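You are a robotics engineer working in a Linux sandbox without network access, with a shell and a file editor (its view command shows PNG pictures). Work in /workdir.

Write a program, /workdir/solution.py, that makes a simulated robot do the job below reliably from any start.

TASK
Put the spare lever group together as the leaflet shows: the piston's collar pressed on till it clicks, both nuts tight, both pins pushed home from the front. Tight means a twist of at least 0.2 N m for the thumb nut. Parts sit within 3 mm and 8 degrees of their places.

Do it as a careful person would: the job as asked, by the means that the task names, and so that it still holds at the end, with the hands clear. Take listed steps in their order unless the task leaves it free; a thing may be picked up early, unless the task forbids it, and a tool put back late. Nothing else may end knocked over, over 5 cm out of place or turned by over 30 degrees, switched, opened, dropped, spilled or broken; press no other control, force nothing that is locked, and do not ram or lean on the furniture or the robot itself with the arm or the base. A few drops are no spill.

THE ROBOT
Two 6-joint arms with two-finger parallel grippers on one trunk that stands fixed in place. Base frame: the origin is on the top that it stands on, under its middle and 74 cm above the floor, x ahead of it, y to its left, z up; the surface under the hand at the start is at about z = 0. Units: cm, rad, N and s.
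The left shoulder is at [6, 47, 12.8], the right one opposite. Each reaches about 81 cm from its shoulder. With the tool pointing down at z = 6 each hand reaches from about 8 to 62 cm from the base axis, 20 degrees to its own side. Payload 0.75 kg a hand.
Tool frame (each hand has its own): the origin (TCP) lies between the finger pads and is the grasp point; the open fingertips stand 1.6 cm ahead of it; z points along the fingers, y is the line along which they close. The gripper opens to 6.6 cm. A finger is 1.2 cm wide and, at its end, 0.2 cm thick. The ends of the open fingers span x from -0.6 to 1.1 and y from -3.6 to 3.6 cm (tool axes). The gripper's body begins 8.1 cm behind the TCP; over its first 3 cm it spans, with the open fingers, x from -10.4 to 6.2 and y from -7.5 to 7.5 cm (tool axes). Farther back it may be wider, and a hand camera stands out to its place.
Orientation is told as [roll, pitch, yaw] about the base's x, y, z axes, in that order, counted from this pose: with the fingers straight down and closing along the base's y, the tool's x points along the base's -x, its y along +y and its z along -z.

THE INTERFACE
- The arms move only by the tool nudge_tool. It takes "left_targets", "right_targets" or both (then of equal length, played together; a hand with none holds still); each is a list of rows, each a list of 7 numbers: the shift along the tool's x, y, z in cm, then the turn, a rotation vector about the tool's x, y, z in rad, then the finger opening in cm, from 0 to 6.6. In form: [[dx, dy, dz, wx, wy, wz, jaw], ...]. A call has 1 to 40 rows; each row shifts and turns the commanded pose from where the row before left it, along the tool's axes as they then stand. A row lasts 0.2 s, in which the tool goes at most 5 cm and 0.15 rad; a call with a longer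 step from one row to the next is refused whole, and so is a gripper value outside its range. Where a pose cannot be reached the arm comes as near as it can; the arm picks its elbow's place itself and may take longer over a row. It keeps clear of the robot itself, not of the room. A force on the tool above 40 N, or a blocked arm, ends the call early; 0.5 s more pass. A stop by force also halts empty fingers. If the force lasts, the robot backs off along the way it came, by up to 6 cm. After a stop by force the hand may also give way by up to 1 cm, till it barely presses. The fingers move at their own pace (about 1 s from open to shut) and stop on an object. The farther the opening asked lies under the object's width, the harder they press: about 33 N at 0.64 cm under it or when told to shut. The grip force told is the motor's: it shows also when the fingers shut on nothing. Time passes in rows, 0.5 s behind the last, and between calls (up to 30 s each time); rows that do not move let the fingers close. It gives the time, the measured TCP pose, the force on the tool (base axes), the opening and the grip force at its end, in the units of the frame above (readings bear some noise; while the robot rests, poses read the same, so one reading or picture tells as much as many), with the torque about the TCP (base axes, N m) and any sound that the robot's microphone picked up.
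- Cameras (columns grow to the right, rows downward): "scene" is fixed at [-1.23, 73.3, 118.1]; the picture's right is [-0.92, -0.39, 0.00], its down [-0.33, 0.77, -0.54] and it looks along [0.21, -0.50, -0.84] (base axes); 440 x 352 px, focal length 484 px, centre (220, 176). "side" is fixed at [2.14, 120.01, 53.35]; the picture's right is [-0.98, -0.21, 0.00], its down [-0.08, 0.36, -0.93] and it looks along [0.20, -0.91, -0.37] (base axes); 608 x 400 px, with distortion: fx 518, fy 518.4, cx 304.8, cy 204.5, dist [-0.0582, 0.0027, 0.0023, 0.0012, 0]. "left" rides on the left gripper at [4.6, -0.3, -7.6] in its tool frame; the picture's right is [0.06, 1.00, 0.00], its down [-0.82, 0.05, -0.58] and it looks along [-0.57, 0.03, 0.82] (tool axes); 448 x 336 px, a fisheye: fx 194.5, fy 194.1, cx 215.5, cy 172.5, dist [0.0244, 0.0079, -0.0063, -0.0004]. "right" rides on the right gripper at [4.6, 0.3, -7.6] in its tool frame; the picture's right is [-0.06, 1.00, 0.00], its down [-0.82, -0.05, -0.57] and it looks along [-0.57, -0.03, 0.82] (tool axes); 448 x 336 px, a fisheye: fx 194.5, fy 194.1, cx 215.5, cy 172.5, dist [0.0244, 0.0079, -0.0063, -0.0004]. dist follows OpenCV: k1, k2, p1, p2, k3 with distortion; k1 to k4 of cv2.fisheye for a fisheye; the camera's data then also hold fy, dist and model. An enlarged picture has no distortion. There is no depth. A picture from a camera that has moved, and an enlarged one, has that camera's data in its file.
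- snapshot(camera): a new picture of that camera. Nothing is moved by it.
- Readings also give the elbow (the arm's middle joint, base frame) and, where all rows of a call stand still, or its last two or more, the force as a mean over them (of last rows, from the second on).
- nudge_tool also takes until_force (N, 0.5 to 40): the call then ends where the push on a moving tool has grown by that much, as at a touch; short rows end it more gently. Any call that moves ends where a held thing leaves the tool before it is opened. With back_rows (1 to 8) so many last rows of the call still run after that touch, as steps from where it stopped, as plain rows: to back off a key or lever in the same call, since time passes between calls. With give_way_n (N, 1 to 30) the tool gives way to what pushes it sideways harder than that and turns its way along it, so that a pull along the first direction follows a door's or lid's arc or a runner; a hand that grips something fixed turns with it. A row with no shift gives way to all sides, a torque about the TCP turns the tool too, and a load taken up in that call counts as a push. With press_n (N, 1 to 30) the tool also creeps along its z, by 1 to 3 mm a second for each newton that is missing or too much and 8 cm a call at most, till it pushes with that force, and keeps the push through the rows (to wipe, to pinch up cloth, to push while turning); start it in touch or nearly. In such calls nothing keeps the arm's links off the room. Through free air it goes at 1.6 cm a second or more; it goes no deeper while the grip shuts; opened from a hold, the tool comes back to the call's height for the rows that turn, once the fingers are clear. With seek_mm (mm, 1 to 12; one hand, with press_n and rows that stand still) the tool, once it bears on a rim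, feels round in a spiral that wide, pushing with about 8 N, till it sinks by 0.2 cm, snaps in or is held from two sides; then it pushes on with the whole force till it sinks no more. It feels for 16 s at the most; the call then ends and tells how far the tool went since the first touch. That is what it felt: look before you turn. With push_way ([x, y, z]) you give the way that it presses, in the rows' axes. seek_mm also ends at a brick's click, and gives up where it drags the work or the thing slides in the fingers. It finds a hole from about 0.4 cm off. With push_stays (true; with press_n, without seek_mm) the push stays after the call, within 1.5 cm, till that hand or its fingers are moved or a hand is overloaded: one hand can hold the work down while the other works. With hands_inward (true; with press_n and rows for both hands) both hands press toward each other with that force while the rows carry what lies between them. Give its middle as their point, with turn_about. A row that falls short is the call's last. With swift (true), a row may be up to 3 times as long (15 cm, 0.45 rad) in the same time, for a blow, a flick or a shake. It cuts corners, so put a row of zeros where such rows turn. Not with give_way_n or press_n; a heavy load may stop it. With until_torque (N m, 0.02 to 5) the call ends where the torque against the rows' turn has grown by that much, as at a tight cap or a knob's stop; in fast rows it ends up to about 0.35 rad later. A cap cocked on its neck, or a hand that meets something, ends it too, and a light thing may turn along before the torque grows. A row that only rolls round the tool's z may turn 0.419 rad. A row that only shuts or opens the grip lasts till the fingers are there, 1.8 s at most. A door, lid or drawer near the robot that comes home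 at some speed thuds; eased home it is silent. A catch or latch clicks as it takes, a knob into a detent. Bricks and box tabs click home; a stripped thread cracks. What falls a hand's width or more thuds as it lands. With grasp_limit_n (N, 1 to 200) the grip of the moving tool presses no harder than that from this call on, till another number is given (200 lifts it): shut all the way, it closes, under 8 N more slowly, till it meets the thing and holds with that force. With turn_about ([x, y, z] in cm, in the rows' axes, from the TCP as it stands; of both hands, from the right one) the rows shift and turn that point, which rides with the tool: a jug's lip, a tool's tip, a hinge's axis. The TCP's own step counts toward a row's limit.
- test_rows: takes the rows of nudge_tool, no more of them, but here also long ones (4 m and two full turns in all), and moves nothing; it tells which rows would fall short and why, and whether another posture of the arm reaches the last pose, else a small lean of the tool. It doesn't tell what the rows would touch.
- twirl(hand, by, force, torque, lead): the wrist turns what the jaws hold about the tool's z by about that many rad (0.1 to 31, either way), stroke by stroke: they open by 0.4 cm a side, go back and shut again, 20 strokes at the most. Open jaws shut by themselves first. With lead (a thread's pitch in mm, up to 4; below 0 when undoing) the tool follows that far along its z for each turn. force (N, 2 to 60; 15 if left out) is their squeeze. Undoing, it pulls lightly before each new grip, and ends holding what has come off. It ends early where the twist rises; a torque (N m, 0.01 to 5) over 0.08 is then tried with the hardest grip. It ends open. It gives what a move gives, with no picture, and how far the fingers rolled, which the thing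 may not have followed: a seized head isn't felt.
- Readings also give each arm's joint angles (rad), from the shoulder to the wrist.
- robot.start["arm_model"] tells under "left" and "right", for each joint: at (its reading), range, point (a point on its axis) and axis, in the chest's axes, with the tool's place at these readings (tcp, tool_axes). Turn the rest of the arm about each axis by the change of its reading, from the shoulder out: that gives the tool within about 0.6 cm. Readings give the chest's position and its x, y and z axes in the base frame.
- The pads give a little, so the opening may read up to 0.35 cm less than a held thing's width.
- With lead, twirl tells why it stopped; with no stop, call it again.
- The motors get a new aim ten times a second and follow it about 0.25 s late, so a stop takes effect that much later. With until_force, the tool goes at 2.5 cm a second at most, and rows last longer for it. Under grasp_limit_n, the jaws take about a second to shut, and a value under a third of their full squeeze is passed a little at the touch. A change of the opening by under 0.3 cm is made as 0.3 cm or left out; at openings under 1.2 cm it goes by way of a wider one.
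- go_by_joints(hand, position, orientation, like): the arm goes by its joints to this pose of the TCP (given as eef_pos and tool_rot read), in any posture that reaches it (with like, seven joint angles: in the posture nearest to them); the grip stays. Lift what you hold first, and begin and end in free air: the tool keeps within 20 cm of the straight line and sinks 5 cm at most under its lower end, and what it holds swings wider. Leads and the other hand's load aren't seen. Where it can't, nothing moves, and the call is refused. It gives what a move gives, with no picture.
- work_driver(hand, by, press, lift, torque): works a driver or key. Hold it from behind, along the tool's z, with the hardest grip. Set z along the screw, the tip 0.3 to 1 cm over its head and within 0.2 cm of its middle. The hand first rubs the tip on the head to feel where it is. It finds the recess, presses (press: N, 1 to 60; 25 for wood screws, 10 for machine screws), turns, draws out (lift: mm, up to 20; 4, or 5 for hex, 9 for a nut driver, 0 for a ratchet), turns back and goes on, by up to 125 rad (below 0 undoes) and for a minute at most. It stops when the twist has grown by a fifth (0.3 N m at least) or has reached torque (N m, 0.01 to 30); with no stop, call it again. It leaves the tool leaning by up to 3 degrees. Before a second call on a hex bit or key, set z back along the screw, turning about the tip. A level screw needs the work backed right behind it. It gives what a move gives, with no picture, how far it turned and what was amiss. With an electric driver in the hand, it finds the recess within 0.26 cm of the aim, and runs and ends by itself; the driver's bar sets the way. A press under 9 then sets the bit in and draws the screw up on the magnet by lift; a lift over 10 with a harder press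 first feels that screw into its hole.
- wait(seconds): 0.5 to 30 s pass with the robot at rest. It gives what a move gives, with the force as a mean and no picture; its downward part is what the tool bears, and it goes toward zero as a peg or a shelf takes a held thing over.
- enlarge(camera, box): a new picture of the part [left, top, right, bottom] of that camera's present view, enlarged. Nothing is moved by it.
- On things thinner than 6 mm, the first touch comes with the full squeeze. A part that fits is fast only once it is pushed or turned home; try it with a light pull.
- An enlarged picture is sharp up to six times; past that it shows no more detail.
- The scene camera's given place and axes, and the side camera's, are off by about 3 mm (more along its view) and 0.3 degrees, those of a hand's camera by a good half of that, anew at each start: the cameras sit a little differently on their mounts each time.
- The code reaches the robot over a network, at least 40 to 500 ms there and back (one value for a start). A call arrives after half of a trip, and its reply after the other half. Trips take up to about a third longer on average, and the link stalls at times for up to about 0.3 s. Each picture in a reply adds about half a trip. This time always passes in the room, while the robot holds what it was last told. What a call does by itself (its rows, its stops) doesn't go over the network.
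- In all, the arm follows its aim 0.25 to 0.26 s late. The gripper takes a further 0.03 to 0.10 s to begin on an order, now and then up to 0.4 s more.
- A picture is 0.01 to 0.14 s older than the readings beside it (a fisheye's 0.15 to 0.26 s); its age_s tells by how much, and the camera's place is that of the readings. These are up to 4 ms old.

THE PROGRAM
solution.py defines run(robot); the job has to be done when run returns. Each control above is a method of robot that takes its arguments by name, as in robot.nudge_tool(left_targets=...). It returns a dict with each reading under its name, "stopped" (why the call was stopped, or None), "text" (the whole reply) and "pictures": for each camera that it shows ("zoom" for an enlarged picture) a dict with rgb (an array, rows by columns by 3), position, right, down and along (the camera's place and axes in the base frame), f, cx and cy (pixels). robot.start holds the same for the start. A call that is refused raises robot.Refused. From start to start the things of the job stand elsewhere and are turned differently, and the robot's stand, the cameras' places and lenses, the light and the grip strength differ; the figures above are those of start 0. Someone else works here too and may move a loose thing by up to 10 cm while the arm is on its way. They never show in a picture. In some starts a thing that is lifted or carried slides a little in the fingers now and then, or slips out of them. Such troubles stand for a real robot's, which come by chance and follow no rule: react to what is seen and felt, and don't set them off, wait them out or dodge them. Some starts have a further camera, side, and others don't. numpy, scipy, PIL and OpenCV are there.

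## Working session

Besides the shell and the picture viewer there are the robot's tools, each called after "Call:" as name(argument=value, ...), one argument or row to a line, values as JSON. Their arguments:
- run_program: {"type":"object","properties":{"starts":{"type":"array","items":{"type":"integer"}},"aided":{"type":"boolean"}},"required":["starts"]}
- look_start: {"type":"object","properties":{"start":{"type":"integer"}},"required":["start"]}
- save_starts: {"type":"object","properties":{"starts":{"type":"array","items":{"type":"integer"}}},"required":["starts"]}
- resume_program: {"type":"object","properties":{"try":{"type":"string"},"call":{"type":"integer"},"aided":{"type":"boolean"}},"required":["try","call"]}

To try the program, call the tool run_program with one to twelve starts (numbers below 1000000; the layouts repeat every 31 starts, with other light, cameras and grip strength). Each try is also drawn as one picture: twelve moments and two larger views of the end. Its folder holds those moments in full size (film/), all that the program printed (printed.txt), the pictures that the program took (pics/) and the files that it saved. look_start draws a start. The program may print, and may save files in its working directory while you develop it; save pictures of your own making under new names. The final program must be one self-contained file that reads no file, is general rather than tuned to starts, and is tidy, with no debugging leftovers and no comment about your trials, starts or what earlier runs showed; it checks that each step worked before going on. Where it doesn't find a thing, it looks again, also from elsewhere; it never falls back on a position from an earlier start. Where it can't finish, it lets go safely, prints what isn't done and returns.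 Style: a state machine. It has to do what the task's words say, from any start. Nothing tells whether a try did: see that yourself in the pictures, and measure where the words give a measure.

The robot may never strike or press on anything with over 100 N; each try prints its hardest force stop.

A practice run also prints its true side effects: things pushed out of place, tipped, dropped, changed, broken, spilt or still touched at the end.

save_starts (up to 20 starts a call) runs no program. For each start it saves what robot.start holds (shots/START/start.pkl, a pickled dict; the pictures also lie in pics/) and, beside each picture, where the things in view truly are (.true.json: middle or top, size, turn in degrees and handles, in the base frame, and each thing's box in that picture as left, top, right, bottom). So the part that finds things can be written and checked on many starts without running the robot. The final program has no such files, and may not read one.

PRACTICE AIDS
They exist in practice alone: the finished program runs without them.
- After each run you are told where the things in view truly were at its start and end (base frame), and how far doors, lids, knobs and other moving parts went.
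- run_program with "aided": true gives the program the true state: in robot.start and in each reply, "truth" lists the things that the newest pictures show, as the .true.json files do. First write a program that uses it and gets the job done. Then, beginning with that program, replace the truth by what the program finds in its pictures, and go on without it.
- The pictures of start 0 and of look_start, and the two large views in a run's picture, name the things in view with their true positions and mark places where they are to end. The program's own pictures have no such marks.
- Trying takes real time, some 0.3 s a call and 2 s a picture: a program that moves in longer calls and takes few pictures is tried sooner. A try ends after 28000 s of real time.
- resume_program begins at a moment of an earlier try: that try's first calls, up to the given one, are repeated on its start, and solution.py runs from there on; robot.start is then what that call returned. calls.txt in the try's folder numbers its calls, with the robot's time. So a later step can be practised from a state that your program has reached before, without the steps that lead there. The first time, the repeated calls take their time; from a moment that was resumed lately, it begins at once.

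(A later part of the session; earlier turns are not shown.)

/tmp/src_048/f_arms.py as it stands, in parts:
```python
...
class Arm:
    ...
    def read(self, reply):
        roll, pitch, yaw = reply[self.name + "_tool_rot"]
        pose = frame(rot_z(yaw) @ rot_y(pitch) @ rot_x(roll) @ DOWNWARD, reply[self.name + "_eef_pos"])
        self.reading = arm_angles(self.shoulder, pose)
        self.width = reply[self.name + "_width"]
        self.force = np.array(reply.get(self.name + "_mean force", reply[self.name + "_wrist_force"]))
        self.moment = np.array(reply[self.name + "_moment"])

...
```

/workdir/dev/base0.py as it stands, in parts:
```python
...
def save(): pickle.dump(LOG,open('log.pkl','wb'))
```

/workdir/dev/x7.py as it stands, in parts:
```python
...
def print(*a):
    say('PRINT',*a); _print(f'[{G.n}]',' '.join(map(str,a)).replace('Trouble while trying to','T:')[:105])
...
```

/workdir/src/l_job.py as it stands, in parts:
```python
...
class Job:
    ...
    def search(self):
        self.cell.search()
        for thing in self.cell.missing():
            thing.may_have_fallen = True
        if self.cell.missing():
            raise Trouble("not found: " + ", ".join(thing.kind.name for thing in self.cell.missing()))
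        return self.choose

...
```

```bash
cd /workdir && cat src/d_vision.py
```

```text
# ---------------------------------------------------------------- pictures, and fitting shapes to their edges

class Picture:
    """A camera's picture with its lens; `pose` is the camera's place as the robot tells it."""

    BINS = 8

    def __init__(self, data):
        self.rgb = np.asarray(data["rgb"])
        self.height, self.width = self.rgb.shape[:2]
        self.f = np.array([data["f"], data.get("fy", data["f"])], float)
        self.centre = np.array([data["cx"], data["cy"]], float)
        self.lens, self.dist = data.get("model"), np.array(data.get("dist", ()), float)
        u, _, vt = np.linalg.svd(np.array([data["right"], data["down"], data["along"]], float).T)
        self.pose = frame(u @ vt, data["position"])
        self._gradient, self._maps = None, {}

    def project(self, points):
        """Pixels (whole numbers at their middles) of points given in the camera's axes."""
        points = np.asarray(points, float)
        xy, z = points[..., :2], points[..., 2:]
        if self.lens == "fisheye":
            r = np.linalg.norm(xy, axis=-1, keepdims=True) + 1e-9
            a = np.minimum(np.arctan2(r, z), 1.6)
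            xy = xy / r * a * (1 + sum(k * a ** (2 * i + 2) for i, k in enumerate(self.dist)))
        else:
            xy = xy / np.maximum(z, 0.05)
            if len(self.dist):
                k1, k2, p1, p2, k3 = self.dist
                x, y = xy[..., :1], xy[..., 1:]
                s = np.minimum(x * x + y * y, 2.0)
                xy = xy * (1 + k1 * s + k2 * s * s + k3 * s ** 3) + np.concatenate(
                    [2 * p1 * x * y + p2 * (s + 2 * x * x), p1 * (s + 2 * y * y) + 2 * p2 * x * y], -1)
        return xy * self.f + self.centre - 0.5

    def shows(self, uv, margin=3):
        inside = ((uv[..., 0] > margin) & (uv[..., 0] < self.width - 1 - margin)
                  & (uv[..., 1] > margin) & (uv[..., 1] < self.height - 1 - margin))
        if self.lens == "fisheye":
            inside &= np.linalg.norm((uv - self.centre) / self.f, axis=-1) < 1.08
        return inside

    @property
    def gradient(self):
        """Colour gradients along the columns and rows, with the darks stretched."""
        if self._gradient is None:
            image = cv2.GaussianBlur(np.sqrt(self.rgb.astype(np.float32) + 8) * 22, (0, 0), 0.7)
            self._gradient = [cv2.Sobel(image, cv2.CV_32F, i, 1 - i, ksize=3, scale=1 / 8) for i in (1, 0)]
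        return self._gradient

    def edge_maps(self, blur):
        """For each direction, how near each pixel is to an edge that runs across it, from 0 to 1."""
        if blur not in self._maps:
            gx, gy = self.gradient
            xx, yy, xy = (gx * gx).sum(2), (gy * gy).sum(2), (gx * gy).sum(2)
            angle = 0.5 * np.arctan2(2 * xy, xx - yy)
            power = np.sqrt(xx + yy)
            power = power ** 2 / (power ** 2 + 5.0 ** 2) * (power >= 0.8 * cv2.dilate(power, np.ones((3, 3))))
            disc = cv2.getStructuringElement(cv2.MORPH_ELLIPSE, (2 * int(blur) + 1,) * 2)
            maps = []
            for b in range(self.BINS):
                off = wrap(angle - b * math.pi / self.BINS, math.pi)
                near = cv2.dilate((power * np.exp(-(off / 0.33) ** 2)).astype(np.float32), disc)
                maps.append(cv2.GaussianBlur(near, (0, 0), 0.6 * blur))
            self._maps[blur] = np.array(maps)
        return self._maps[blur]

    def edges_across(self, uv, normal, reach):
        """The strength, from 0 to 1, and the exact offset of the edges on each normal within reach."""
        offsets = np.arange(-reach - 1, reach + 2, dtype=np.float32)
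        along = np.c_[-normal[:, 1], normal[:, 0]]
        spots = uv[:, None] + normal[:, None] * offsets[None, :, None]
        gx, gy = (sum(cv2.remap(g, (spots + along[:, None] * s).astype(np.float32), None, cv2.INTER_LINEAR)
                      for s in (-1.5, 0, 1.5)) / 3 for g in self.gradient)
        nx, ny = normal[:, 0, None, None], normal[:, 1, None, None]
        across = np.linalg.norm(gx * nx + gy * ny, axis=2)
        aside = np.linalg.norm(gy * nx - gx * ny, axis=2)[:, 1:-1]
        before, here, after = across[:, :-2], across[:, 1:-1], across[:, 2:]
        peak = (here > before) & (here >= after)
        fine = 0.5 * (before - after) / np.minimum(before - 2 * here + after, -1e-6)
        strength = peak * here ** 2 / (here ** 2 + 4.0 ** 2) * np.exp(-(np.arctan2(aside, here) / 0.45) ** 2)
        strength *= (here / (here + 25.0)) ** 0.3 * 1.25
        return np.minimum(strength, 1), offsets[1:-1] + np.clip(fine, -0.5, 0.5)


class Fit:
    """A body's pose in a camera's axes, what the edges tell about it, and how well they match."""

    def __init__(self, pose, info, score, count):
        self.pose, self.info, self.score, self.count = pose, info, score, count


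def edge_samples(picture, body, pose, blockers, spacing, most=900):
    """Evenly spread points on the body's edges that the picture should show."""
    eye = inv(pose)[:3, 3]
    pixel = max(norm(pose[:3, 3]), 6.0) / picture.f[0]
    points, tangents = visible_edges(body, eye, max(0.05, spacing * pixel), [(inv(pose) @ M, b) for M, b in blockers])
    uv, _, length = project_edges(picture, pose, points, tangents)
    keep = np.flatnonzero(picture.shows(uv) & (carry(pose, points)[:, 2] > 1) & (length * pixel > 0.2))
    if len(keep) > most:
        keep = keep[np.linspace(0, len(keep) - 1, most).astype(int)]
    return points[keep], tangents[keep]


def project_edges(picture, pose, points, tangents):
    uv = picture.project(carry(pose, points))
    run = (picture.project(carry(pose, points + 0.01 * tangents)) - uv) / 0.01
    return uv, unit(np.c_[-run[:, 1], run[:, 0]]), np.linalg.norm(run, axis=1)


def edge_slopes(picture, pose, points, normal):
    """How far each point moves along its normal, in pixels, for a step of the pose."""
    where = carry(pose, points)
    uv = picture.project(where)
    slope = np.stack([((picture.project(where + 1e-3 * e) - uv) * normal).sum(1) / 1e-3 for e in EYE], 1)
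    return np.c_[slope, np.cross(where - pose[:3, 3], slope)]


def match_edges(picture, uv, normal, sigma):
    """For each point: the offset to its edge, the weight of that, and how sure the match is."""
    strength, offset = picture.edges_across(uv, normal, int(math.ceil(3 * sigma)))
    near = strength * np.exp(-0.5 * (offset / sigma) ** 2)
    total = near.sum(1)
    return (near * offset).sum(1) / (total + 1e-9), total / (total + 0.15), near.max(1)


def refine(picture, body, pose, guess, spread, blockers=(), sigmas=(4, 2.5, 1.5, 1.0)):
    """Pull the pose onto the picture's edges; `guess` with its covariance `spread` holds what they leave open."""
    prior = np.linalg.inv(spread)
    for sigma in sigmas:
        points, tangents = edge_samples(picture, body, pose, blockers, 4)
        if len(points) < 8:
            return None
        for _ in range(4):
            uv, normal, _ = project_edges(picture, pose, points, tangents)
            offset, weight, sure = match_edges(picture, uv, normal, sigma)
            slopes = edge_slopes(picture, pose, points, normal)
            weight = weight / (1.2 ** 2 + sigma ** 2)
            info = slopes.T @ (slopes * weight[:, None])
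            step = np.linalg.solve(info + prior, slopes.T @ (weight * offset) * 1.3 + prior @ gap(pose, guess))
            pose = nudged(pose, step)
            if np.abs(slopes @ step).max() < 0.1 * sigma:
                break
    return Fit(pose, info, float(sure.mean()), len(points))


def slide(picture, body, pose, spread, blockers, tries):
    """Slide the body's outline over the picture as far as `spread` allows; gives the best places with their scores."""
    points, tangents = edge_samples(picture, body, pose, blockers, 7, 260)
    if len(points) < 8:
        return []
    uv, normal, _ = project_edges(picture, pose, points, tangents)
    moves = np.stack([edge_slopes(picture, pose, points, np.tile(e, (len(points), 1))).mean(0) for e in np.eye(2)])
    wander = moves @ spread @ moves.T + np.eye(2)
    reach = np.minimum(3 * np.sqrt(np.diag(wander)), 130)
    pitch = max(1, int(round(reach.max() / 28)))
    du, dv = (np.arange(-(r // pitch), r // pitch + 1).astype(int) * pitch for r in reach)
    maps = picture.edge_maps(max(2, pitch))
    bins = np.round(np.arctan2(normal[:, 1], normal[:, 0]) / math.pi * picture.BINS).astype(int) % picture.BINS
    u, v = np.round(uv[:, :1]).astype(int) + du, np.round(uv[:, 1:]).astype(int) + dv
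    inside = ((v >= 0) & (v < picture.height))[:, :, None] & ((u >= 0) & (u < picture.width))[:, None, :]
    values = maps[bins[:, None, None], v.clip(0, picture.height - 1)[:, :, None], u.clip(0, picture.width - 1)[:, None, :]]
    offsets = np.stack(np.meshgrid(du, dv), -1)
    score = np.where(inside, values, 0.25).mean(0) - 0.004 * (offsets @ np.linalg.inv(wander) * offsets).sum(-1)
    score = score.astype(np.float32)
    peaks = np.argwhere(score >= cv2.dilate(score, np.ones((5, 5))))
    peaks = sorted(peaks, key=lambda p: -score[p[0], p[1]])[:tries]
    gain = spread @ moves.T @ np.linalg.inv(wander)
    return [(float(score[i, j]), nudged(pose, gain @ offsets[i, j])) for i, j in peaks]


def locate(picture, body, guess, spread, blockers=(), starts=None, tries=3):
    """The best fit of a body near a guess, in the camera's axes; None if the picture does not show it."""
    if starts is None:
        starts = [guess] + [nudged(guess, sign * s) for s in unsure_steps(picture, body, guess, spread)
                            for sign in (1, -1)]
    found = sorted((c for pose in starts for c in slide(picture, body, pose, spread, blockers, 2)), key=lambda c: -c[0])
    fits = [refine(picture, body, pose, guess, spread, blockers) for _, pose in found[:tries]]
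    fits = [f for f in fits if f]
    prior = np.linalg.inv(spread)
    return max(fits, key=lambda f: f.score - 0.002 * gap(f.pose, guess) @ prior @ gap(f.pose, guess), default=None)


def unsure_steps(picture, body, pose, spread):
    """Likely steps of the pose that change the outline by more than a slide."""
    points, tangents = edge_samples(picture, body, pose, (), 10, 150)
    if len(points) < 8:
        return []
    slopes = [edge_slopes(picture, pose, points, np.tile(e, (len(points), 1))) for e in np.eye(2)]
    bend = np.vstack([s - s.mean(0) for s in slopes]) / math.sqrt(len(points))
    root = np.linalg.cholesky(spread)
    _, size, ways = np.linalg.svd(bend @ root, full_matrices=False)
    return [root @ way * k for s, way in zip(size[:3], ways) for k in ((0.8, 1.7) if s > 5 else (1.2,)) if s > 2]
```

```bash
cd /workdir && python3 -c "
from PIL import Image
ims=[Image.open(f'runs/064_start218/v{n:04d}.jpg') for n in (729,735,767,829)]
print([i.size for i in ims])
W=sum(i.size[0] for i in ims[:2]); H=max(i.size[1] for i in ims)
m=Image.new('RGB',(W,2*H))
for k,i in enumerate(ims): m.paste(i,((k%2)*ims[0].size[0],(k//2)*H))
m.save('/tmp/m.png')
"
```

```text
[(448, 448), (448, 448), (448, 448), (448, 448)]
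```

View /tmp/m.png

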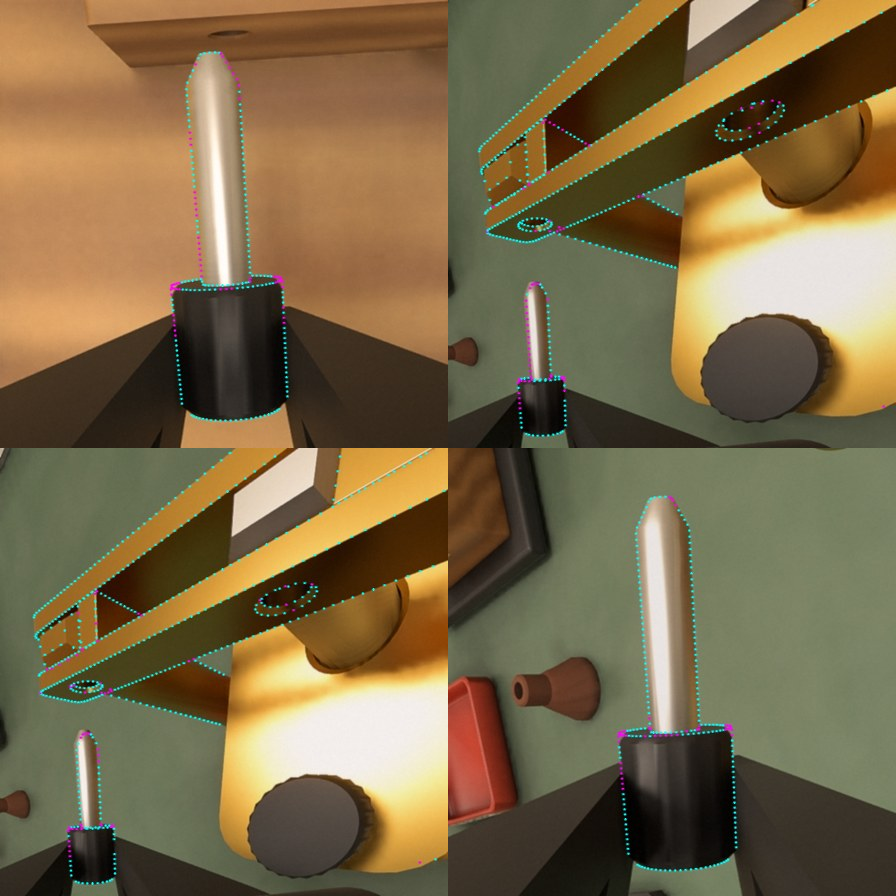

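```bash
cd /workdir && cat > dev/gate.py <<'EOF'
import sys,glob,re
for run in sys.argv[1:]:
    for d in sorted(glob.glob(f'runs/{run}_start*')):
        L=open(d+'/log.txt',errors='replace').read().split('\n')
        out=[]; cur=None
        for i,l in enumerate(L):
            if 'STATE' in l:
                if cur is not None: out.append(cur)
                cur=None
                m=re.search(r'STATE fit \| (.*?) \|',l)
                if m: cur=[m.group(1).replace('put the ','').replace('put a ','')[:6],0]
            elif cur is not None and re.search(r'^\s*\d+\s+[\d.]+\s{3}ease\(\w+,_,1\.20,_\)',l):
                # a back-off follows a failed try
                j=i-1
                m=re.search(r'-> (-?[\d.]+)',L[j])
                if m and float(m.group(1))>0.3: cur[1]+=1
        print(d[5:],' '.join(f'{a}:{b}' for a,b in out if b))
EOF
python3 dev/gate.py 060 063 064; cat src/h_views.py
```

```text
060_start152 
060_start153 
060_start154 
060_start155 
060_start156 pin in:1
060_start157 
060_start158 
060_start159 
060_start160 
060_start161 liner :1
060_start162 
060_start182 
063_start200 
063_start201 
063_start202 
063_start203 pin in:1
063_start204 
063_start205 
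063_start206 pin in:3
063_start207 
063_start208 
063_start209 
063_start210 piston:1 collar:1 pin in:1
063_start211 pin in:2
064_start212 
064_start213 
064_start214 
064_start215 
064_start216 
064_start217 
064_start218 pin in:6 pin in:6
064_start219 
064_start220 
064_start221 
064_start222 
064_start223 lever :1
# ---------------------------------------------------------------- what stands out from the table

def grid(*ranges):
    return np.stack(np.meshgrid(*(np.arange(*r) for r in ranges), indexing="ij"), -1).astype(float)


WORK_AREA = grid((2, 60.1, 0.5), (-52, 52.1, 0.5), (0, 1)).reshape(-1, 3)
TALLEST = 19.5  # of the things on the table, but for leaflets and walls
LEAFLET_SLOPE = 0.28  # a leaflet that stands on the table leans back by at least this much


def hues(rgb):
    """How green, how warm and how bright each pixel is."""
    r, g, b = np.log(cv2.GaussianBlur(rgb.astype(np.float32), (0, 0), 0.6) + 3).transpose(2, 0, 1)
    return np.dstack([g - (r + b) / 2, r - b, g])


class View:
    """A picture, with the pixels that show the bare table, dark things, and anything but the robot."""

    def __init__(self, picture, camera, robot_solids):
        self.picture, self.camera = picture, camera
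        self.reading = camera.holder and camera.holder.reading.copy()
        self.open = ~self.covered(robot_solids, 2)
        if camera.holder:
            tips = picture.project(carry(inv(camera.pose), [PINCH + (0, s * camera.holder.width / 2, 0) for s in (-1, 1)]))
            v, u = np.indices(self.open.shape)
            margin = 0.03 * picture.f[0]
            between = (u > tips[0, 0] + margin) & (u < tips[1, 0] - margin) & (v < picture.centre[1] + 0.5 * picture.f[0])
            self.open &= between | (v < tips[:, 1].min() - margin)
        hue = hues(picture.rgb)
        if camera.table_hue is None:
            seen = self.sample(hue, WORK_AREA[::7])[self.sample(self.open, WORK_AREA[::7])]
            near = (seen[:, 0] > 0.07) & (seen[:, 0] < 0.25) & (seen[:, 1] < 0.8)
            for _ in range(3):
                camera.table_hue = np.median(seen[near], 0) if near.any() else None
                near = near.any() and (np.abs(seen - camera.table_hue) < (0.05, 0.12, 0.6)).all(1)
        off = hue - (9.0 if camera.table_hue is None else camera.table_hue)
        unlike = (off[..., 0] / 0.06) ** 2 + (off[..., 1] / 0.16) ** 2
        like = ((unlike < 0.5) & (np.abs(off[..., 2]) < 0.7)).astype(np.float32)
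        shade = cv2.GaussianBlur(off[..., 2].astype(np.float32) * like, (0, 0), 9) / (cv2.GaussianBlur(like, (0, 0), 9) + 0.01)
        lighter = off[..., 2] - shade
        self.table = unlike + (lighter / 0.42) ** 2 < 1
        self.dark = ~self.table & (lighter < -0.1) & (off[..., 1] < 0.3 + 0.3 * lighter ** 2)

    def pose(self):
        """Where the camera was, by what is known now."""
        arm = self.camera.holder
        return arm.pose_at(self.reading + arm.offsets) @ self.camera.pose if arm else self.camera.pose

    def sample(self, image, points):
        """The image's values at points of the base frame; zero for those outside the picture."""
        local = carry(inv(self.pose()), points)
        uv = self.picture.project(local)
        inside = self.picture.shows(uv, 1) & (local[..., 2] > 1)
        u, v = np.moveaxis(np.round(uv * inside[..., None]).astype(int), -1, 0)
        return image[v, u] * inside.reshape(inside.shape + (1,) * (image.ndim - 2))

    def covered(self, solids, margin):
        """The pixels that these solids cover."""
        image, back = np.zeros(self.picture.rgb.shape[:2], np.uint8), inv(self.pose())
        for solid in solids:
            points = carry(back, solid_skin(solid, 3.0))
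            uv = self.picture.project(points[points[:, 2] > 0.2 * np.linalg.norm(points, axis=1)])
            if len(uv) > 2:
                cv2.fillConvexPoly(image, cv2.convexHull(np.round(uv).astype(np.int32)), 1)
        return cv2.dilate(image, np.ones((2 * margin + 1,) * 2)) > 0

    def marks(self, kind):
        """The pixels that may show a part of this kind."""
        if kind in (SEAL, NUT):
            return self.dark
        return ~self.table & ~self.dark if kind is SPACER else ~self.table

    def lacks(self, thing):
        """Whether the bare table shows where a thing is believed to stand."""
        points = thing.points()
        seen = self.sample(self.open, points)
        bare = self.sample(cv2.erode(self.table.astype(np.uint8), np.ones((3, 3))) > 0, points)
        return seen.mean() > 0.5 and bare[seen].mean() > (0.15 if thing.kind in (HEAD, BOARD) else 0.5)

    def likely_poses(self, kind, rest, spots, taken):
        """Poses at which a thing in its pose of `rest` is all marked, with little that is marked round its foot."""
        marks, usable = self.marks(kind), self.open & ~taken
        play = max(1, round(0.3 * self.picture.f[0] / max(self.pose()[2, 3], 40.0)))
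        wide = cv2.dilate(marks.astype(np.uint8), np.ones((2 * play + 1,) * 2)) > 0
        body = carry(rest, kind.points)
        inner = body[np.random.default_rng(0).permutation(len(body))[:60]]
        foot = body[body[:, 2] < body[:, 2].min() + 1.3] * (1, 1, 0)
        ways = np.array([rot_z(a)[:, 0] for a in np.arange(24) * math.pi / 12])
        rim = np.array([foot[r > r.max() - 0.02].mean(0) for r in ways @ foot.T]) + ways
        span = 0.0 if stands_up(rest) and kind.symmetry != 1 and kind is not COVER else math.pi * (1 if kind is COVER else 2)
        spots = spots[::1 if kind.radius < 10 else 3]
        spots = spots[self.sample(wide & usable, spots + inner[np.argmin(np.linalg.norm(inner, axis=1))])]
        eye, rated = self.pose()[:3, 3], []
        for yaw in np.arange(0, span + 0.01, 1.1 / min(kind.radius, 11.0)):
            R, here = rot_z(yaw).T, spots
            for point in inner[:12] @ R:
                here = here[~self.sample(self.open & ~wide, here + point)]
            here = here[self.sample(usable, here[:, None] + inner[:12] @ R).mean(1) > 0.6]
            sight = eye - here
            facing = -(sight @ (ways @ R).T) * body[:, 2].max() < sight[:, 2:]
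            bare = (self.sample(usable & ~marks, here[:, None] + rim @ R) & facing).sum(1) / facing.sum(1)
            here, bare = here[bare > 0.35], bare[bare > 0.35]
            seen = self.sample(usable, here[:, None] + inner @ R)
            filled = (self.sample(wide, here[:, None] + inner @ R) & seen).sum(1) / (seen.sum(1) + 0.5)
            score = filled ** 4 * bare
            rated += [(score[i], flat(*here[i], yaw) @ rest) for i in np.argsort(-score)[:20 if span else 400]]
        picked, shapes, large = [], np.full((1, *inner.shape), np.inf), kind.radius > 10
        for score, pose in sorted(rated, key=lambda r: -r[0]):
            if score < 0.3 or len(picked) == (8 if large else 50):
                break
            if np.linalg.norm(shapes - carry(pose, inner), axis=2).mean(1).min() > max(2.2, 0.4 * kind.radius):
                picked.append(pose)
                shapes = np.vstack([shapes, carry(pose, inner)[None]])
        return picked if large else sorted(picked, key=lambda pose: -self.overlap(kind, pose, taken))[:6]

    def overlap(self, kind, pose, others):
        """How well the marked pixels at and round a thing match its outline, from 0 to 1."""
        eye, body = self.pose()[:3, 3], carry(pose, kind.points)
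        shadow = eye + (body - eye) * eye[2] / np.maximum(eye[2] - body[:, 2:], 5.0)
        pitch = max(0.15, np.ptp(shadow, axis=0).max() / 90)
        spots = grid(*((low - 1.5, high + 1.5, pitch) for low, high in zip(shadow.min(0)[:2], shadow.max(0))), (0, 1))[:, :, 0]
        local = carry(inv(pose), spots.reshape(-1, 3))
        inside = np.any([s.hides(carry(inv(pose), eye), local, 1.01) for s in kind.body], 0).reshape(spots.shape[:2])
        near = (ndimage.distance_transform_edt(~inside) * pitch < 1.3) & self.sample(self.open & ~others, spots)
        marked = self.sample(self.marks(kind), spots) & near
        return (inside & marked).sum() / max((inside & near | marked).sum(), 1)


class Unsurveyed:
    """Before the table has been seen, something tall may stand anywhere on it."""

    @staticmethod
    def distance(points):
        return outside(points[:, 2] - TALLEST, 14.0 - points[:, 0])


class Clutter:
    """The things that are no part of the job, as the space that no view shows to be empty."""

    LOW, HIGH = np.array([4.0, -66.0, 0.0]), np.array([74.0, 66.0, 29.0])

    def __init__(self, views, known):
        cells = grid(*zip(self.LOW, self.HIGH))
        empty = np.zeros(cells.shape[:3], bool)
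        for view in views:
            bare = ndimage.distance_transform_edt(view.table & view.open) / view.picture.f[0]
            empty |= view.sample(bare, cells) * np.linalg.norm(cells - view.pose()[:3, 3], axis=-1) > 0.6
        foreign = sum(view.sample(~view.table & view.open & ~view.covered(known, 3), cells[:, :, 0]) * 1 for view in views)
        apart = Room(known, table=False).distance(cells[:, :, 0].reshape(-1, 3)).reshape(foreign.shape) > 2.0
        foot = ndimage.binary_opening(~empty[:, :, 0] & (foreign >= 2) & apart, np.ones((2, 2)))
        standing = foot[:, :, None] & (np.cumsum(empty, 2) == 0)
        walls = ndimage.maximum_filter(ndimage.uniform_filter(foot * 1.0, 19, mode="nearest") > 0.88, 25)
        towers = ndimage.binary_opening(standing[:, :, 9] & ~walls, np.ones((4, 4)))
        overhang = (ndimage.distance_transform_edt(~towers) < 5.5) & towers.any() & apart
        hanging = ndimage.binary_opening(~empty & overhang[:, :, None] & (cells[..., 2] > 8), np.ones((2, 2, 2)))
        leaning = np.dstack([np.roll(foot, int(z * LEAFLET_SLOPE), 0) for z in cells[0, 0, :, 2]])
        self.solid = np.where(walls[:, :, None], standing & leaning, standing & (cells[..., 2] <= TALLEST))
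        self.solid |= hanging & (cells[..., 2] <= TALLEST) & (leaning | ~standing | ~walls[:, :, None])
        self.field = ndimage.distance_transform_edt(~self.solid) - 0.5

    def distance(self, points):
        inside = np.clip(points, self.LOW, self.HIGH - 1)
        near = ndimage.map_coordinates(self.field, (inside - self.LOW).T, order=1)
        return np.maximum(near, np.hypot(np.maximum(near, 0), np.linalg.norm(points - inside, axis=1)) - 0.01)
```

```bash
cd /workdir && cat src/i_cell.py; sed -n 1,225p src/c_parts.py
```

```text
# ---------------------------------------------------------------- the robot and its table

STILL = [0.0] * 6
BODY_MARGIN = 3.3  # the robot keeps its hands about this far from its own body


class Trouble(Exception):
    """A step did not go as meant."""


class Cell:
    """The robot with what is known of the things before it: moving, looking and gripping."""

    def __init__(self, robot):
        self.robot, self.belief = robot, Belief()
        self.arms = [Arm(name, robot.start, self.belief) for name in ("left", "right")]
        self.fixed_cameras = [Camera(self.belief, name, data) for name, data in robot.start["pictures"].items()
                              if name not in ("left", "right")]
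        self.things, self.clutter, self.snapped = [], Unsurveyed, False

    def add(self, kind):
        self.things.append(Thing(self.belief, kind))
        return self.things[-1]

    def other(self, arm):
        return self.arms[arm is self.arms[0]]

    def stands(self, margin=0.0):
        """The parts of the robot that stay where they are."""
        solids = [column(4.7 + margin, 0, 6), column(3.3 + margin, 6, 24)]
        for arm in self.arms:
            at = shift(*arm.shoulder[:2])
            solids += [column(10.5, 0, 0.9, at=at), column(6.5 + margin, 0, 8, at=at), column(5 + margin, 8, 18, at=at)]
        return solids

    def solids(self, without=()):
        """The solids of the things; one that is lost may still be where it was."""
        return [s for t in self.things if t.placed and t not in without for s in t.solids()]

    def room(self, arm, without=(), alone=False):
        """All that the arm has to keep clear of; `alone` takes the other arm to be out of the way."""
        others = [] if alone else self.other(arm).solids()
        return Room(self.stands(BODY_MARGIN) + self.solids([*without, arm.held]) + others, self.clutter)

    # moving

    def note(self, reply):
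        for arm in self.arms:
            arm.read(reply)
        heard = " ".join(line for line in reply["text"].splitlines() if line.startswith("heard"))
        self.snapped |= "snap" in heard or "click" in heard
        return reply

    def attempt(self, arm, rows, **options):
        """Play rows, with the jaw as it is where they do not set it; tells why the robot stopped, if it did."""
        for first in range(0, len(rows), 40):
            targets = [(row + [arm.jaw])[:7] for row in rows[first:first + 40]]
            reply = self.note(self.robot.nudge_tool(**{arm.name + "_targets": targets}, **options))
            if reply["stopped"]:
                arm.forget_aim()
                return reply["stopped"]
            if "out of reach" in reply["text"]:
                arm.lose_aim()
                return "fell short"
        return ""

    def play(self, arm, rows, **options):
        stopped = self.attempt(arm, rows, **options)
        if stopped:
            raise Trouble(f"the {arm.name} arm {stopped}")

    def drive(self, arm, postures, speed, free=True):
        """Move through postures at `speed` cm a row; unless the way is `free`, a shortfall is taken as a touch."""
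        before = arm.q
        self.play(arm, arm.rows_through(postures, speed) + [STILL])
        far, short = np.abs(arm.q - before).max(), gap(arm.world(), arm.pose_at(postures[-1]))
        if norm(short[:3]) > 3.0 or norm(short[3:]) > 0.15:
            arm.lose_aim()
            raise Trouble(f"the {arm.name} arm did not get there")
        if free or norm(short[:3]) < 0.35:
            arm.book(far, free)
        self.belief.loosen(arm, np.eye(6) * 1e-6 * min(1.0, far / 0.5 + 0.01))

    def load_of(self, arm):
        return carry(arm.held.pose, arm.held.kind.points) if arm.held else NO_LOAD

    def route(self, arm, goal):
        return route(arm, goal, max(arm.width, arm.jaw), self.room(arm), self.load_of(arm))

    def travel(self, arm, goal, on_top=None):
        """Go to a posture in free air; `on_top` is called before the way down."""
        legs = self.route(arm, goal)
        if legs is None:
            raise Trouble(f"no free way for the {arm.name} arm")
        for postures, speed, then in zip(legs, (3.2, 2.5), (on_top, None)):
            postures = [b for a, b in zip([arm.q, *postures], postures) if np.abs(b - a).max() > 0.01]
            if postures:
                self.drive(arm, postures, speed)
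            if then:
                then(arm)

    def miss(self, arm, goal, point, way):
        """How far `point` (in the tool's frame) is off its goal across and along `way`, and the turn that is left."""
        here = arm.world()
        off = carry(goal, point) - carry(here, point)
        return norm(off - way * (off @ way)), float(off @ way), norm(gap(here, goal)[3:])

    def step(self, arm, goal, point, way, along, speed, free):
        q = arm.reach(goal, 1.0)
        if q is None:
            raise Trouble(f"out of the {arm.name} arm's reach")
        if np.abs(q - arm.q).max() < 0.05:
            q = arm.step_toward(goal, point, way, along)
        self.drive(arm, [q], speed, free)

    def settle(self, arm, goal, point=PINCH, way=-UP, tolerance=0.08, slack=0.2, tries=5, speed=0.6):
        """Correct the tool's pose till `point` is within `tolerance` of its goal, and within `slack` along `way`."""
        for _ in range(tries):
            across, along, turn = self.miss(arm, goal, point, way)
            if across < tolerance and abs(along) < slack and turn < 0.012 + 0.05 * tolerance:
                break
            self.step(arm, goal, point, way, 0.6 * slack, speed, True)

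    def ease(self, arm, goal, step, point=PINCH):
        """Go straight to a pose in corrected steps, unless something holds the tool back; tells how far is left."""
        first, last = arm.world() @ shift(*point), goal @ shift(*point)
        line = last[:3, 3] - first[:3, 3]
        way, count = unit(line), max(1, int(math.ceil(norm(line) / step - 0.2)))
        for done in range(1, count + 3):
            pose = blend(first, last, min(1.0, done / count)) @ shift(*-np.array(point))
            self.step(arm, pose, point, way, 0.07, 0.35, False)
            short = self.miss(arm, pose, point, way)[1]
            if short > 0.45 or done >= count and short < 0.12:
                break
        return self.miss(arm, goal, point, way)[1]

    def shove(self, arm, way, distance):
        """Move the arm's aim straight on, whatever holds the tool; tells how far the tool went, or None if it was stopped."""
        before, aim = carry(arm.world(), PINCH), arm.pose_at(arm.aim + arm.offsets)
        goal = arm_angles(arm.shoulder, shift(*way * distance) @ aim) - arm.offsets
        rows = rows_between([arm.pose_at(q) for q in np.linspace(arm.aim, goal, int(abs(distance) / 0.2) + 2)])
        arm.aim = goal
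        stopped = self.attempt(arm, rows + [STILL] * 3)
        return None if stopped else float((carry(arm.world(), PINCH) - before) @ way)

    def set_jaw(self, arm, width, rows=1, **options):
        arm.jaw = float(np.clip(width, 0, JAW_MAX))
        self.play(arm, [STILL] * rows, **options)

    # looking

    def picture(self, camera, points=None, least=90):
        """A new picture; enlarged round these points, if there are any."""
        if points is None:
            return Picture(self.robot.snapshot(camera=camera.name)["pictures"][camera.name])
        lens = camera.lens
        uv = lens.project(carry(inv(camera.world()), points))
        low, high = uv.min(0) - 8, uv.max(0) + 8
        grow = np.maximum(least - (high - low), 0) / 2
        limits = ((lens.centre - (130, 170), lens.centre + (130, 110)) if lens.lens == "fisheye"
                  else ((0, 0), (lens.width, lens.height)))
        low = np.clip(low - grow, np.maximum(limits[0], 0), np.subtract(limits[1], least))
        high = np.clip(high + grow, low + least, limits[1])
        return Picture(self.robot.enlarge(camera=camera.name, box=[int(v) for v in (*low, *high)])["pictures"]["zoom"])

    def view(self, camera, points=None):
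        picture = self.picture(camera, points, 60)
        arms = [s for arm in self.arms if arm is not camera.holder for s in arm.solids()]
        return View(picture, camera, self.stands() + arms)

    def blockers(self, camera, thing):
        """What may hide a part of this thing from the camera, in the camera's axes."""
        back = inv(camera.world())
        found = []
        if camera.holder:
            found.append((inv(camera.pose), finger_body(camera.holder.width)))
        aim = carry(back, thing.middle())
        for other in self.things:
            spot = carry(back, other.middle())
            apart = math.acos(np.clip(unit(aim) @ unit(spot), -1, 1))
            sizes = sum(math.asin(min(1.0, t.kind.radius / norm(p))) for t, p in ((thing, aim), (other, spot)))
            if other is not thing and not other.lost and apart < sizes + 0.05:
                found.append((back @ other.world(), other.body()))
        return found

    def is_hidden(self, camera, thing):
        """Whether other things hide nearly all of this one from the camera."""
        seen, whole = (len(edge_samples(camera.lens, thing.body(), inv(camera.world()) @ thing.world(), blockers, 3)[0])
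                       for blockers in (self.blockers(camera, thing), ()))
        return seen < 0.2 * whole

    def measure(self, picture, camera, thing, least=0.36, starts=()):
        """Fit a thing to the picture near where it is believed to be, and learn from that; None if it isn't there."""
        expected, blockers = self.belief.expect(camera, thing, thing.kind.radius), self.blockers(camera, thing)
        fits = ([refine(picture, thing.body(), start, *expected[:2], blockers) for start in starts]
                or [locate(picture, thing.body(), *expected[:2], blockers)])
        fit = max(filter(None, fits), key=lambda f: f.score, default=None)
        should_show = len(edge_samples(picture, thing.body(), expected[0], blockers, 4)[0])
        if fit is None or fit.count < max(20, 0.3 * should_show) or fit.score < least:
            return None
        off = gap(expected[0], fit.pose)
        if off @ np.linalg.solve(expected[1], off) > 40:
            return None
        self.belief.learn(expected, fit)
        return fit

    def measure_fingers(self, arm):
        """Learn how the camera sits on the hand from where it sees the fingertips."""
        tips = carry(arm.world(), [(x, y * (arm.width / 2 + 1.5), z) for x, z in ((-1.5, 0), (1.5, 1.6)) for y in (1, -1)])
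        picture = self.picture(arm.camera, tips)
        expected = self.belief.expect(arm.camera, arm.fingers, 4.0)
        fit = locate(picture, finger_body(arm.width), *expected[:2])
        if fit and fit.score > 0.55:
            self.belief.learn(expected, fit)


# ---------------------------------------------------------------- solids, for keeping clear

def block(x0, x1, y0, y1, z0, z1, corner=0.0, hole=0.0, at=np.eye(4)):
    """A solid: its pose, and its half sizes, corner radius and the radius of a hole along its z."""
    middle = shift((x0 + x1) / 2, (y0 + y1) / 2, (z0 + z1) / 2)
    return at @ middle, np.array([(x1 - x0) / 2, (y1 - y0) / 2, (z1 - z0) / 2, corner, hole])


def column(r, z0, z1, hole=0.0, at=np.eye(4)):
    return block(-r, r, -r, r, z0, z1, r, hole, at)


def posed(pose, solids):
    return [(pose @ at, size) for at, size in solids]


def skin(corners, spacing):
    """Points on the sides of a solid given by two matching loops of corners, and on its ends."""
    low, high = (np.array(c, float) for c in corners)
    levels = np.linspace(0, 1, int(math.ceil(np.linalg.norm(high - low, axis=1).max() / spacing)) + 1)
    points = []
    for t in levels:
        ring = low + (high - low) * t
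        for a, b in zip(ring, np.roll(ring, -1, 0)):
            points.append(np.linspace(a, b, int(math.ceil(norm(b - a) / spacing + 1e-6)), endpoint=False))
    for ring in (low, high):
        n = int(math.ceil(max(norm(ring[1] - ring[0]), norm(ring[2] - ring[1])) / spacing)) + 1
        points += [np.linspace(a, b, n)[1:-1] for a, b in
                   zip(np.linspace(ring[0], ring[1], n)[1:-1], np.linspace(ring[3], ring[2], n)[1:-1])]
    return np.vstack(points)


def solid_skin(solid, spacing):
    at, (x, y, z, corner, hole) = solid
    points = skin([[(a, b, h) for a, b in outline(-x, x, -y, y)] for h in (-z, z)], spacing)
    core = np.clip(points[:, :2], [corner - x, corner - y], [x - corner, y - corner])
    off = points[:, :2] - core
    points[:, :2] = core + off * np.minimum(1, corner / (np.linalg.norm(off, axis=1, keepdims=True) + 1e-9))
    return carry(at, points[np.hypot(points[:, 0], points[:, 1]) >= hole])


class Room:
    """Solids, the table and other clutter, with the distance from points to the nearest of them."""

    def __init__(self, solids, clutter=None, table=True):
        self.back = np.array([inv(at)[:3] for at, _ in solids]).reshape(-1, 3, 4)
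        self.size = np.array([size for _, size in solids]).reshape(-1, 5)
        self.clutter, self.table = clutter, table

    def distance(self, points, within=6.0):
        nearest = np.minimum(points[:, 2], within) if self.table else np.full(len(points), within)
        if self.clutter:
            nearest = np.minimum(nearest, self.clutter.distance(points))
        middle = (points.min(0) + points.max(0)) / 2
        span = norm(points.max(0) - middle) + within
        near = np.linalg.norm(np.maximum(np.abs(self.back @ np.r_[middle, 1]) - self.size[:, :3], 0), axis=1) < span
        if near.any():
            local = np.abs(self.back[near, :, :3] @ points.T + self.back[near, :, 3:])
            x, y, z, corner, hole = self.size[near].T[:, :, None]
            across = outside(local[:, 0] - x + corner, local[:, 1] - y + corner) - corner
            across = np.where(hole > 0, np.maximum(across, hole - np.hypot(local[:, 0], local[:, 1])), across)
            nearest = np.minimum(nearest, outside(across, local[:, 2] - z).min(0))
        return nearest


def outside(a, b):
    """The signed distance to the quadrant in which a and b are both below zero."""
    return np.hypot(np.maximum(a, 0), np.maximum(b, 0)) + np.minimum(np.maximum(a, b), 0)


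# ---------------------------------------------------------------- the parts, each in its own frame

class Kind:
    """A kind of part: the shapes that show, the solids to keep clear of, and its symmetry about z (0: round)."""

    def __init__(self, name, body, solids, symmetry, kg=0.1):
        self.name, self.body, self.solids, self.symmetry, self.kg = name, body, solids, symmetry, kg
        self.points = np.vstack([solid_skin(s, 0.9) for s in solids])
        self.low, self.high = self.points.min(0), self.points.max(0)
        self.middle = (self.low + self.high) / 2
        self.radius = float(np.linalg.norm(self.points - self.middle, axis=1).max())


ALONG_X, ALONG_Y = frame(rot_y(math.pi / 2)), frame(rot_x(-math.pi / 2))
FRONT = np.array([0.0, -1.0, 0.0])  # the side of the head's label, and of the pins' heads on the board
POST_X, STUD_Y, LIP_Z, STUD_TOP, PIVOT_Z, ROD_TOP = -4.8, 4.6, 9.62, 11.52, 14.8, 15.8


def tongue(x, hole_z):
    """The flat end with a cross hole that the post and the piston rod have."""
    flats = outline(x - 0.68, x + 0.68, -0.4, 0.4)
    return [prism(flats, hole_z - 0.8, hole_z + 0.68, holes=[((x, 0, hole_z), (0, 1, 0), 0.435)]),
            prism(flats, hole_z + 0.68, hole_z + 1, top=outline(x - 0.5, x + 0.5, -0.22, 0.22), draw="ts"),
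            bore(0.343, 0.08, -0.4, 0.4, shift(x, 0, hole_z) @ ALONG_Y)]


def ring(inner, outer, c, squash=0.0):
    """A ring with chamfers, squashed along its y by a share of its width."""
    return [Lathe([(inner, c), (inner, 0.8 - c), (inner + c, 0.8), (outer - c, 0.8), (outer, 0.8 - c), (outer, c),
                   (outer - c, 0), (inner + c, 0), (inner, c)], np.diag([1, 1 - squash, 1, 1]),
                  walls=(4,), mute=(6, 7, 8))]


def seal_body(width=4.8):
    return ring(1.45, 2.4, 0.08, max(0.0, 1 - (width + 0.05) / 4.8))


def cheek(y0, y1):
    pivots = (0.0, POST_X)
    return [prism(outline(-6.0, 2.6, -0.8, 0.8, 0.27, 2), y0, y1, ALONG_Y,
                  holes=[((x, 0, 0), (0, 0, 1), 0.435) for x in pivots]),
            *(bore(0.344, 0.08, y0, y1, shift(x) @ ALONG_Y) for x in pivots)]


HEAD = Kind(
    "group head",
    [box(-6.56, 14.58, -5.35, 5.35, 0, 1.2),
     box(4.8, 10.86, -4.31, -2.9, 1.1, 1.22, draw="t"),
     Lathe([(3.9, 1.2), (3.9, 2.24), (3.4, 2.74), (3.4, 8.12)], mute=(0, 2, 3), walls=()),
     prism(outline(-3.5, 3.5, -5.8, 5.8, 1.58), 8.12, 9.12, holes=[((0, 0, 0), (0, 0, 1), 2.865)]),
     Lathe([(2.855, 9.12), (2.745, 9.01), (2.745, 3.0)], mute=(2,), walls=()),
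     *(Lathe([(0.38, 9.12), (0.38, STUD_TOP - 0.08), (0.3, STUD_TOP), (0, STUD_TOP)], shift(0, y))
       for y in (STUD_Y, -STUD_Y)),
     Lathe([(0.795, 1.2), (0.795, 14.0), (0, 14.0)], shift(POST_X), mute=(0,)),
     *tongue(POST_X, PIVOT_Z),
     box(11.55, 13.51, -1.27, 1.27, 1.2, 13.58)],
    [block(-6.56, 14.58, -5.35, 5.35, 0, 1.2), column(3.9, 1.2, 8.12, 2.745),
     block(-3.5, 3.5, -5.8, 5.8, 8.12, 9.12, 1.58, 2.745),
     column(0.38, 9.12, STUD_TOP, at=shift(0, STUD_Y)), column(0.38, 9.12, STUD_TOP, at=shift(0, -STUD_Y)),
     column(0.8, 1.2, 14.0, at=shift(POST_X)), block(POST_X - 0.68, POST_X + 0.68, -0.4, 0.4, 14.0, ROD_TOP),
     block(11.55, 13.51, -1.27, 1.27, 1.2, 13.58)], 1)
BOARD_BLOCKS = [(-11.5, 11.5, -13, 13, 0, 0.8), (1, 10, 0, 2.03, 0.8, 4.82), (-9.52, -2.56, 7.34, 10.71, 0.8, 3.03),
                (6, 8.48, 7.34, 10.71, 0.8, 2.75), (-10, -3.05, -0.37, 0.37, 0.8, 1.8), (-10, -3.05, -5.37, -4.63, 0.8, 1.8)]
BOARD = Kind("parts board", [box(*b) for b in BOARD_BLOCKS], [block(*b) for b in BOARD_BLOCKS], 1)
LINER = Kind(
    "liner",
    [Lathe([(2.42, 0), (2.42, 6.27), (2.55, 6.4), (3.0, 6.4), (3.0, 6.1), (2.715, 6.1), (2.715, 0.15), (2.565, 0),
            (2.42, 0)], walls=(3, 5), mute=(7, 8))],
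    [column(2.715, 0, 6.1, 2.42), column(3.0, 6.1, 6.4, 2.42)], 0)
PISTON = Kind(
    "piston",
    [Lathe([(0, 0), (2.35, 0), (2.35, 0.78), (1.39, 0.78), (1.39, 2.98), (1.19, 3.18), (0.795, 3.18)]),
     Lathe([(0.795, 3.18), (0.795, 10.93), (0.725, 11.0), (0, 11.0)], mute=(0,)),
     *tongue(0, 11.8)],
    [column(2.35, 0, 0.8), column(1.39, 0.8, 3.2), column(0.8, 3.2, 11.0), block(-0.68, 0.68, -0.4, 0.4, 11.0, 12.8)], 2)
SEAL = Kind("seal", seal_body(), [column(2.4, 0, 0.8, 1.45)], 0)
SPACER = Kind("spacer ring", ring(1.43, 2.3, 0.087), [column(2.3, 0, 0.8, 1.43)], 0)
COLLAR = Kind(
    "collar",
    [Lathe([(0.828, 0), (0.828, 1.6), (1.25, 1.6), (1.35, 1.5), (1.35, 0.4), (2.2, 0.4), (2.2, 0), (0.828, 0)],
           walls=(3, 5), mute=(7,))],
    [column(2.2, 0, 0.4, 0.83), column(1.35, 0.4, 1.6, 0.83)], 0)
COVER_HOLES = [(0, 0.845), (STUD_Y, 0.454), (-STUD_Y, 0.454)]
COVER = Kind(
    "cover",
    [prism(outline(-2.9, 2.9, -5.8, 5.8, 1.39), 0, 1, holes=[((0, y, 0), (0, 0, 1), r + 0.125) for y, r in COVER_HOLES]),
     *(bore(r, 0.115, 0, 1, shift(0, y)) for y, r in COVER_HOLES)],
    [block(-2.9, 2.9, -5.8, 5.8, 0, 1, 1.39, 0.845)], 2, kg=0.54)
NUT = Kind("thumb nut", [Lathe([(0, 0), (1.28, 0), (1.25, 1.53), (0, 1.53)])], [column(1.3, 0, 1.6)], 0)
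LEVER = Kind(
    "lever",
    [*cheek(0.44, 0.84), *cheek(-0.84, -0.44), box(-4.08, -3.52, -0.44, 0.44, -0.8, 0.8),
     box(0.73, 2.6, -0.44, 0.44, -0.8, 0.8), Lathe([(0.48, 2.6), (0.48, 8.02)], ALONG_X),
     Lathe([(0, 8.02), (0.77, 8.02), (1.08, 9.19), (1.08, 16.02), (0.68, 16.84), (0, 16.84)], ALONG_X, mute=(2, 3))],
    [block(-6.0, 2.6, -0.84, 0.84, -0.8, 0.8), column(0.48, 2.6, 8.02, at=ALONG_X),
     column(1.1, 8.02, 16.84, at=ALONG_X)], 1)
PIN = Kind(
    "pin",
    [Lathe([(0, -1.6), (0.61, -1.6), (0.69, -1.52), (0.69, 0), (0.3, 0)], mute=(2,)),
     Lathe([(0.3, 0), (0.3, 2.2), (0.12, 2.5), (0, 2.5)], mute=(0, 1))],
    [column(0.69, -1.6, 0), column(0.3, 0, 2.5)], 0)

# Where the board keeps its parts.
ON_BOARD = [(COVER, shift(-6.54, -2.49, 1.8)), (LEVER, shift(-5.35, 9.03, 3.9)),
            (PIN, shift(2.97, -0.05, 3.37) @ ALONG_Y), (PIN, shift(8.0, -0.05, 3.37) @ ALONG_Y)]
BOARD_TOP = 0.8


def lying_on(low_rim, high_rim):
    """The pose in which a turned part lies on two of its rims, each given by its radius and its z."""
    R = rot_y(math.atan2(high_rim[1] - low_rim[1], high_rim[0] - low_rim[0])) @ rot_z(math.pi / 2)
    return frame(R, UP * (R[2] @ (0, low_rim[0], -low_rim[1])))


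TIPPED = {LINER: lying_on((2.715, 0.15), (3.0, 6.1)), PISTON: lying_on((2.35, 0.78), (0.795, 10.93))}


def stands_up(pose):
    return pose[2, 2] > 0.9


def rest_of(kind):
    """How a part lies on a level top."""
    return {PIN: shift(z=0.69) @ ALONG_X, LEVER: shift(z=0.8) @ frame(rot_y(-0.02))}.get(kind, np.eye(4))


# ---------------------------------------------------------------- the hand, in the tool's frame

JAW_MAX = 6.6
PINCH = np.array([0.385, 0.0, 1.575])  # between the ends of the fingertips
FINGER_LOOPS = [[(x, y, z) for x, y in outline(*span)] for z, span in (
    (1.575, (-0.117, 0.888, -0.008, 0.15)), (-3.5, (-1.95, 1.82, 0.51, 2.62)), (-5.0, (-2.6, 2.4, 0.65, 2.8)),
    (-7.8, (-2.0, 2.0, 0.75, 2.8)))]
KNUCKLE = [(2.4, 0.8, -3.9), (2.4, 2.8, -3.9)]
PALM = [block(-2.4, 2.4, -7.5, 7.5, -10.1, -7.7), block(2.4, 6.2, -1.4, 1.4, -9.8, -7.0),
        block(-11.0, -2.4, -2.3, 2.3, -14.5, -8.1), block(-3.2, 3.2, -3.5, 3.5, -22.0, -10.1)]
FINGER_SKIN = np.vstack([skin(FINGER_LOOPS[i:i + 2], spacing) for i, spacing in enumerate((0.5, 0.9, 1.2))])
PALM_SKIN = np.vstack([solid_skin(s, 1.6) for s in PALM])


def finger_points(width):
    side = FINGER_SKIN + (0, width / 2, 0)
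    return np.vstack([side, side * (1, -1, 1)])


def finger_body(width):
    """The fingers as the hand's camera sees them."""
    body = []
    for sign in (1, -1):
        tip, root, *rest = ([(x, sign * (y + width / 2), z) for x, y, z in ring] for ring in [*FINGER_LOOPS, KNUCKLE])
        half = [np.add(a, b) / 2 for a, b in zip(tip, root)]
        body += [Hull(tip + root, [(tip[2], tip[3]), (tip[0], half[0]), (tip[2], half[2])]), Hull(sum(rest, root))]
    return body
```

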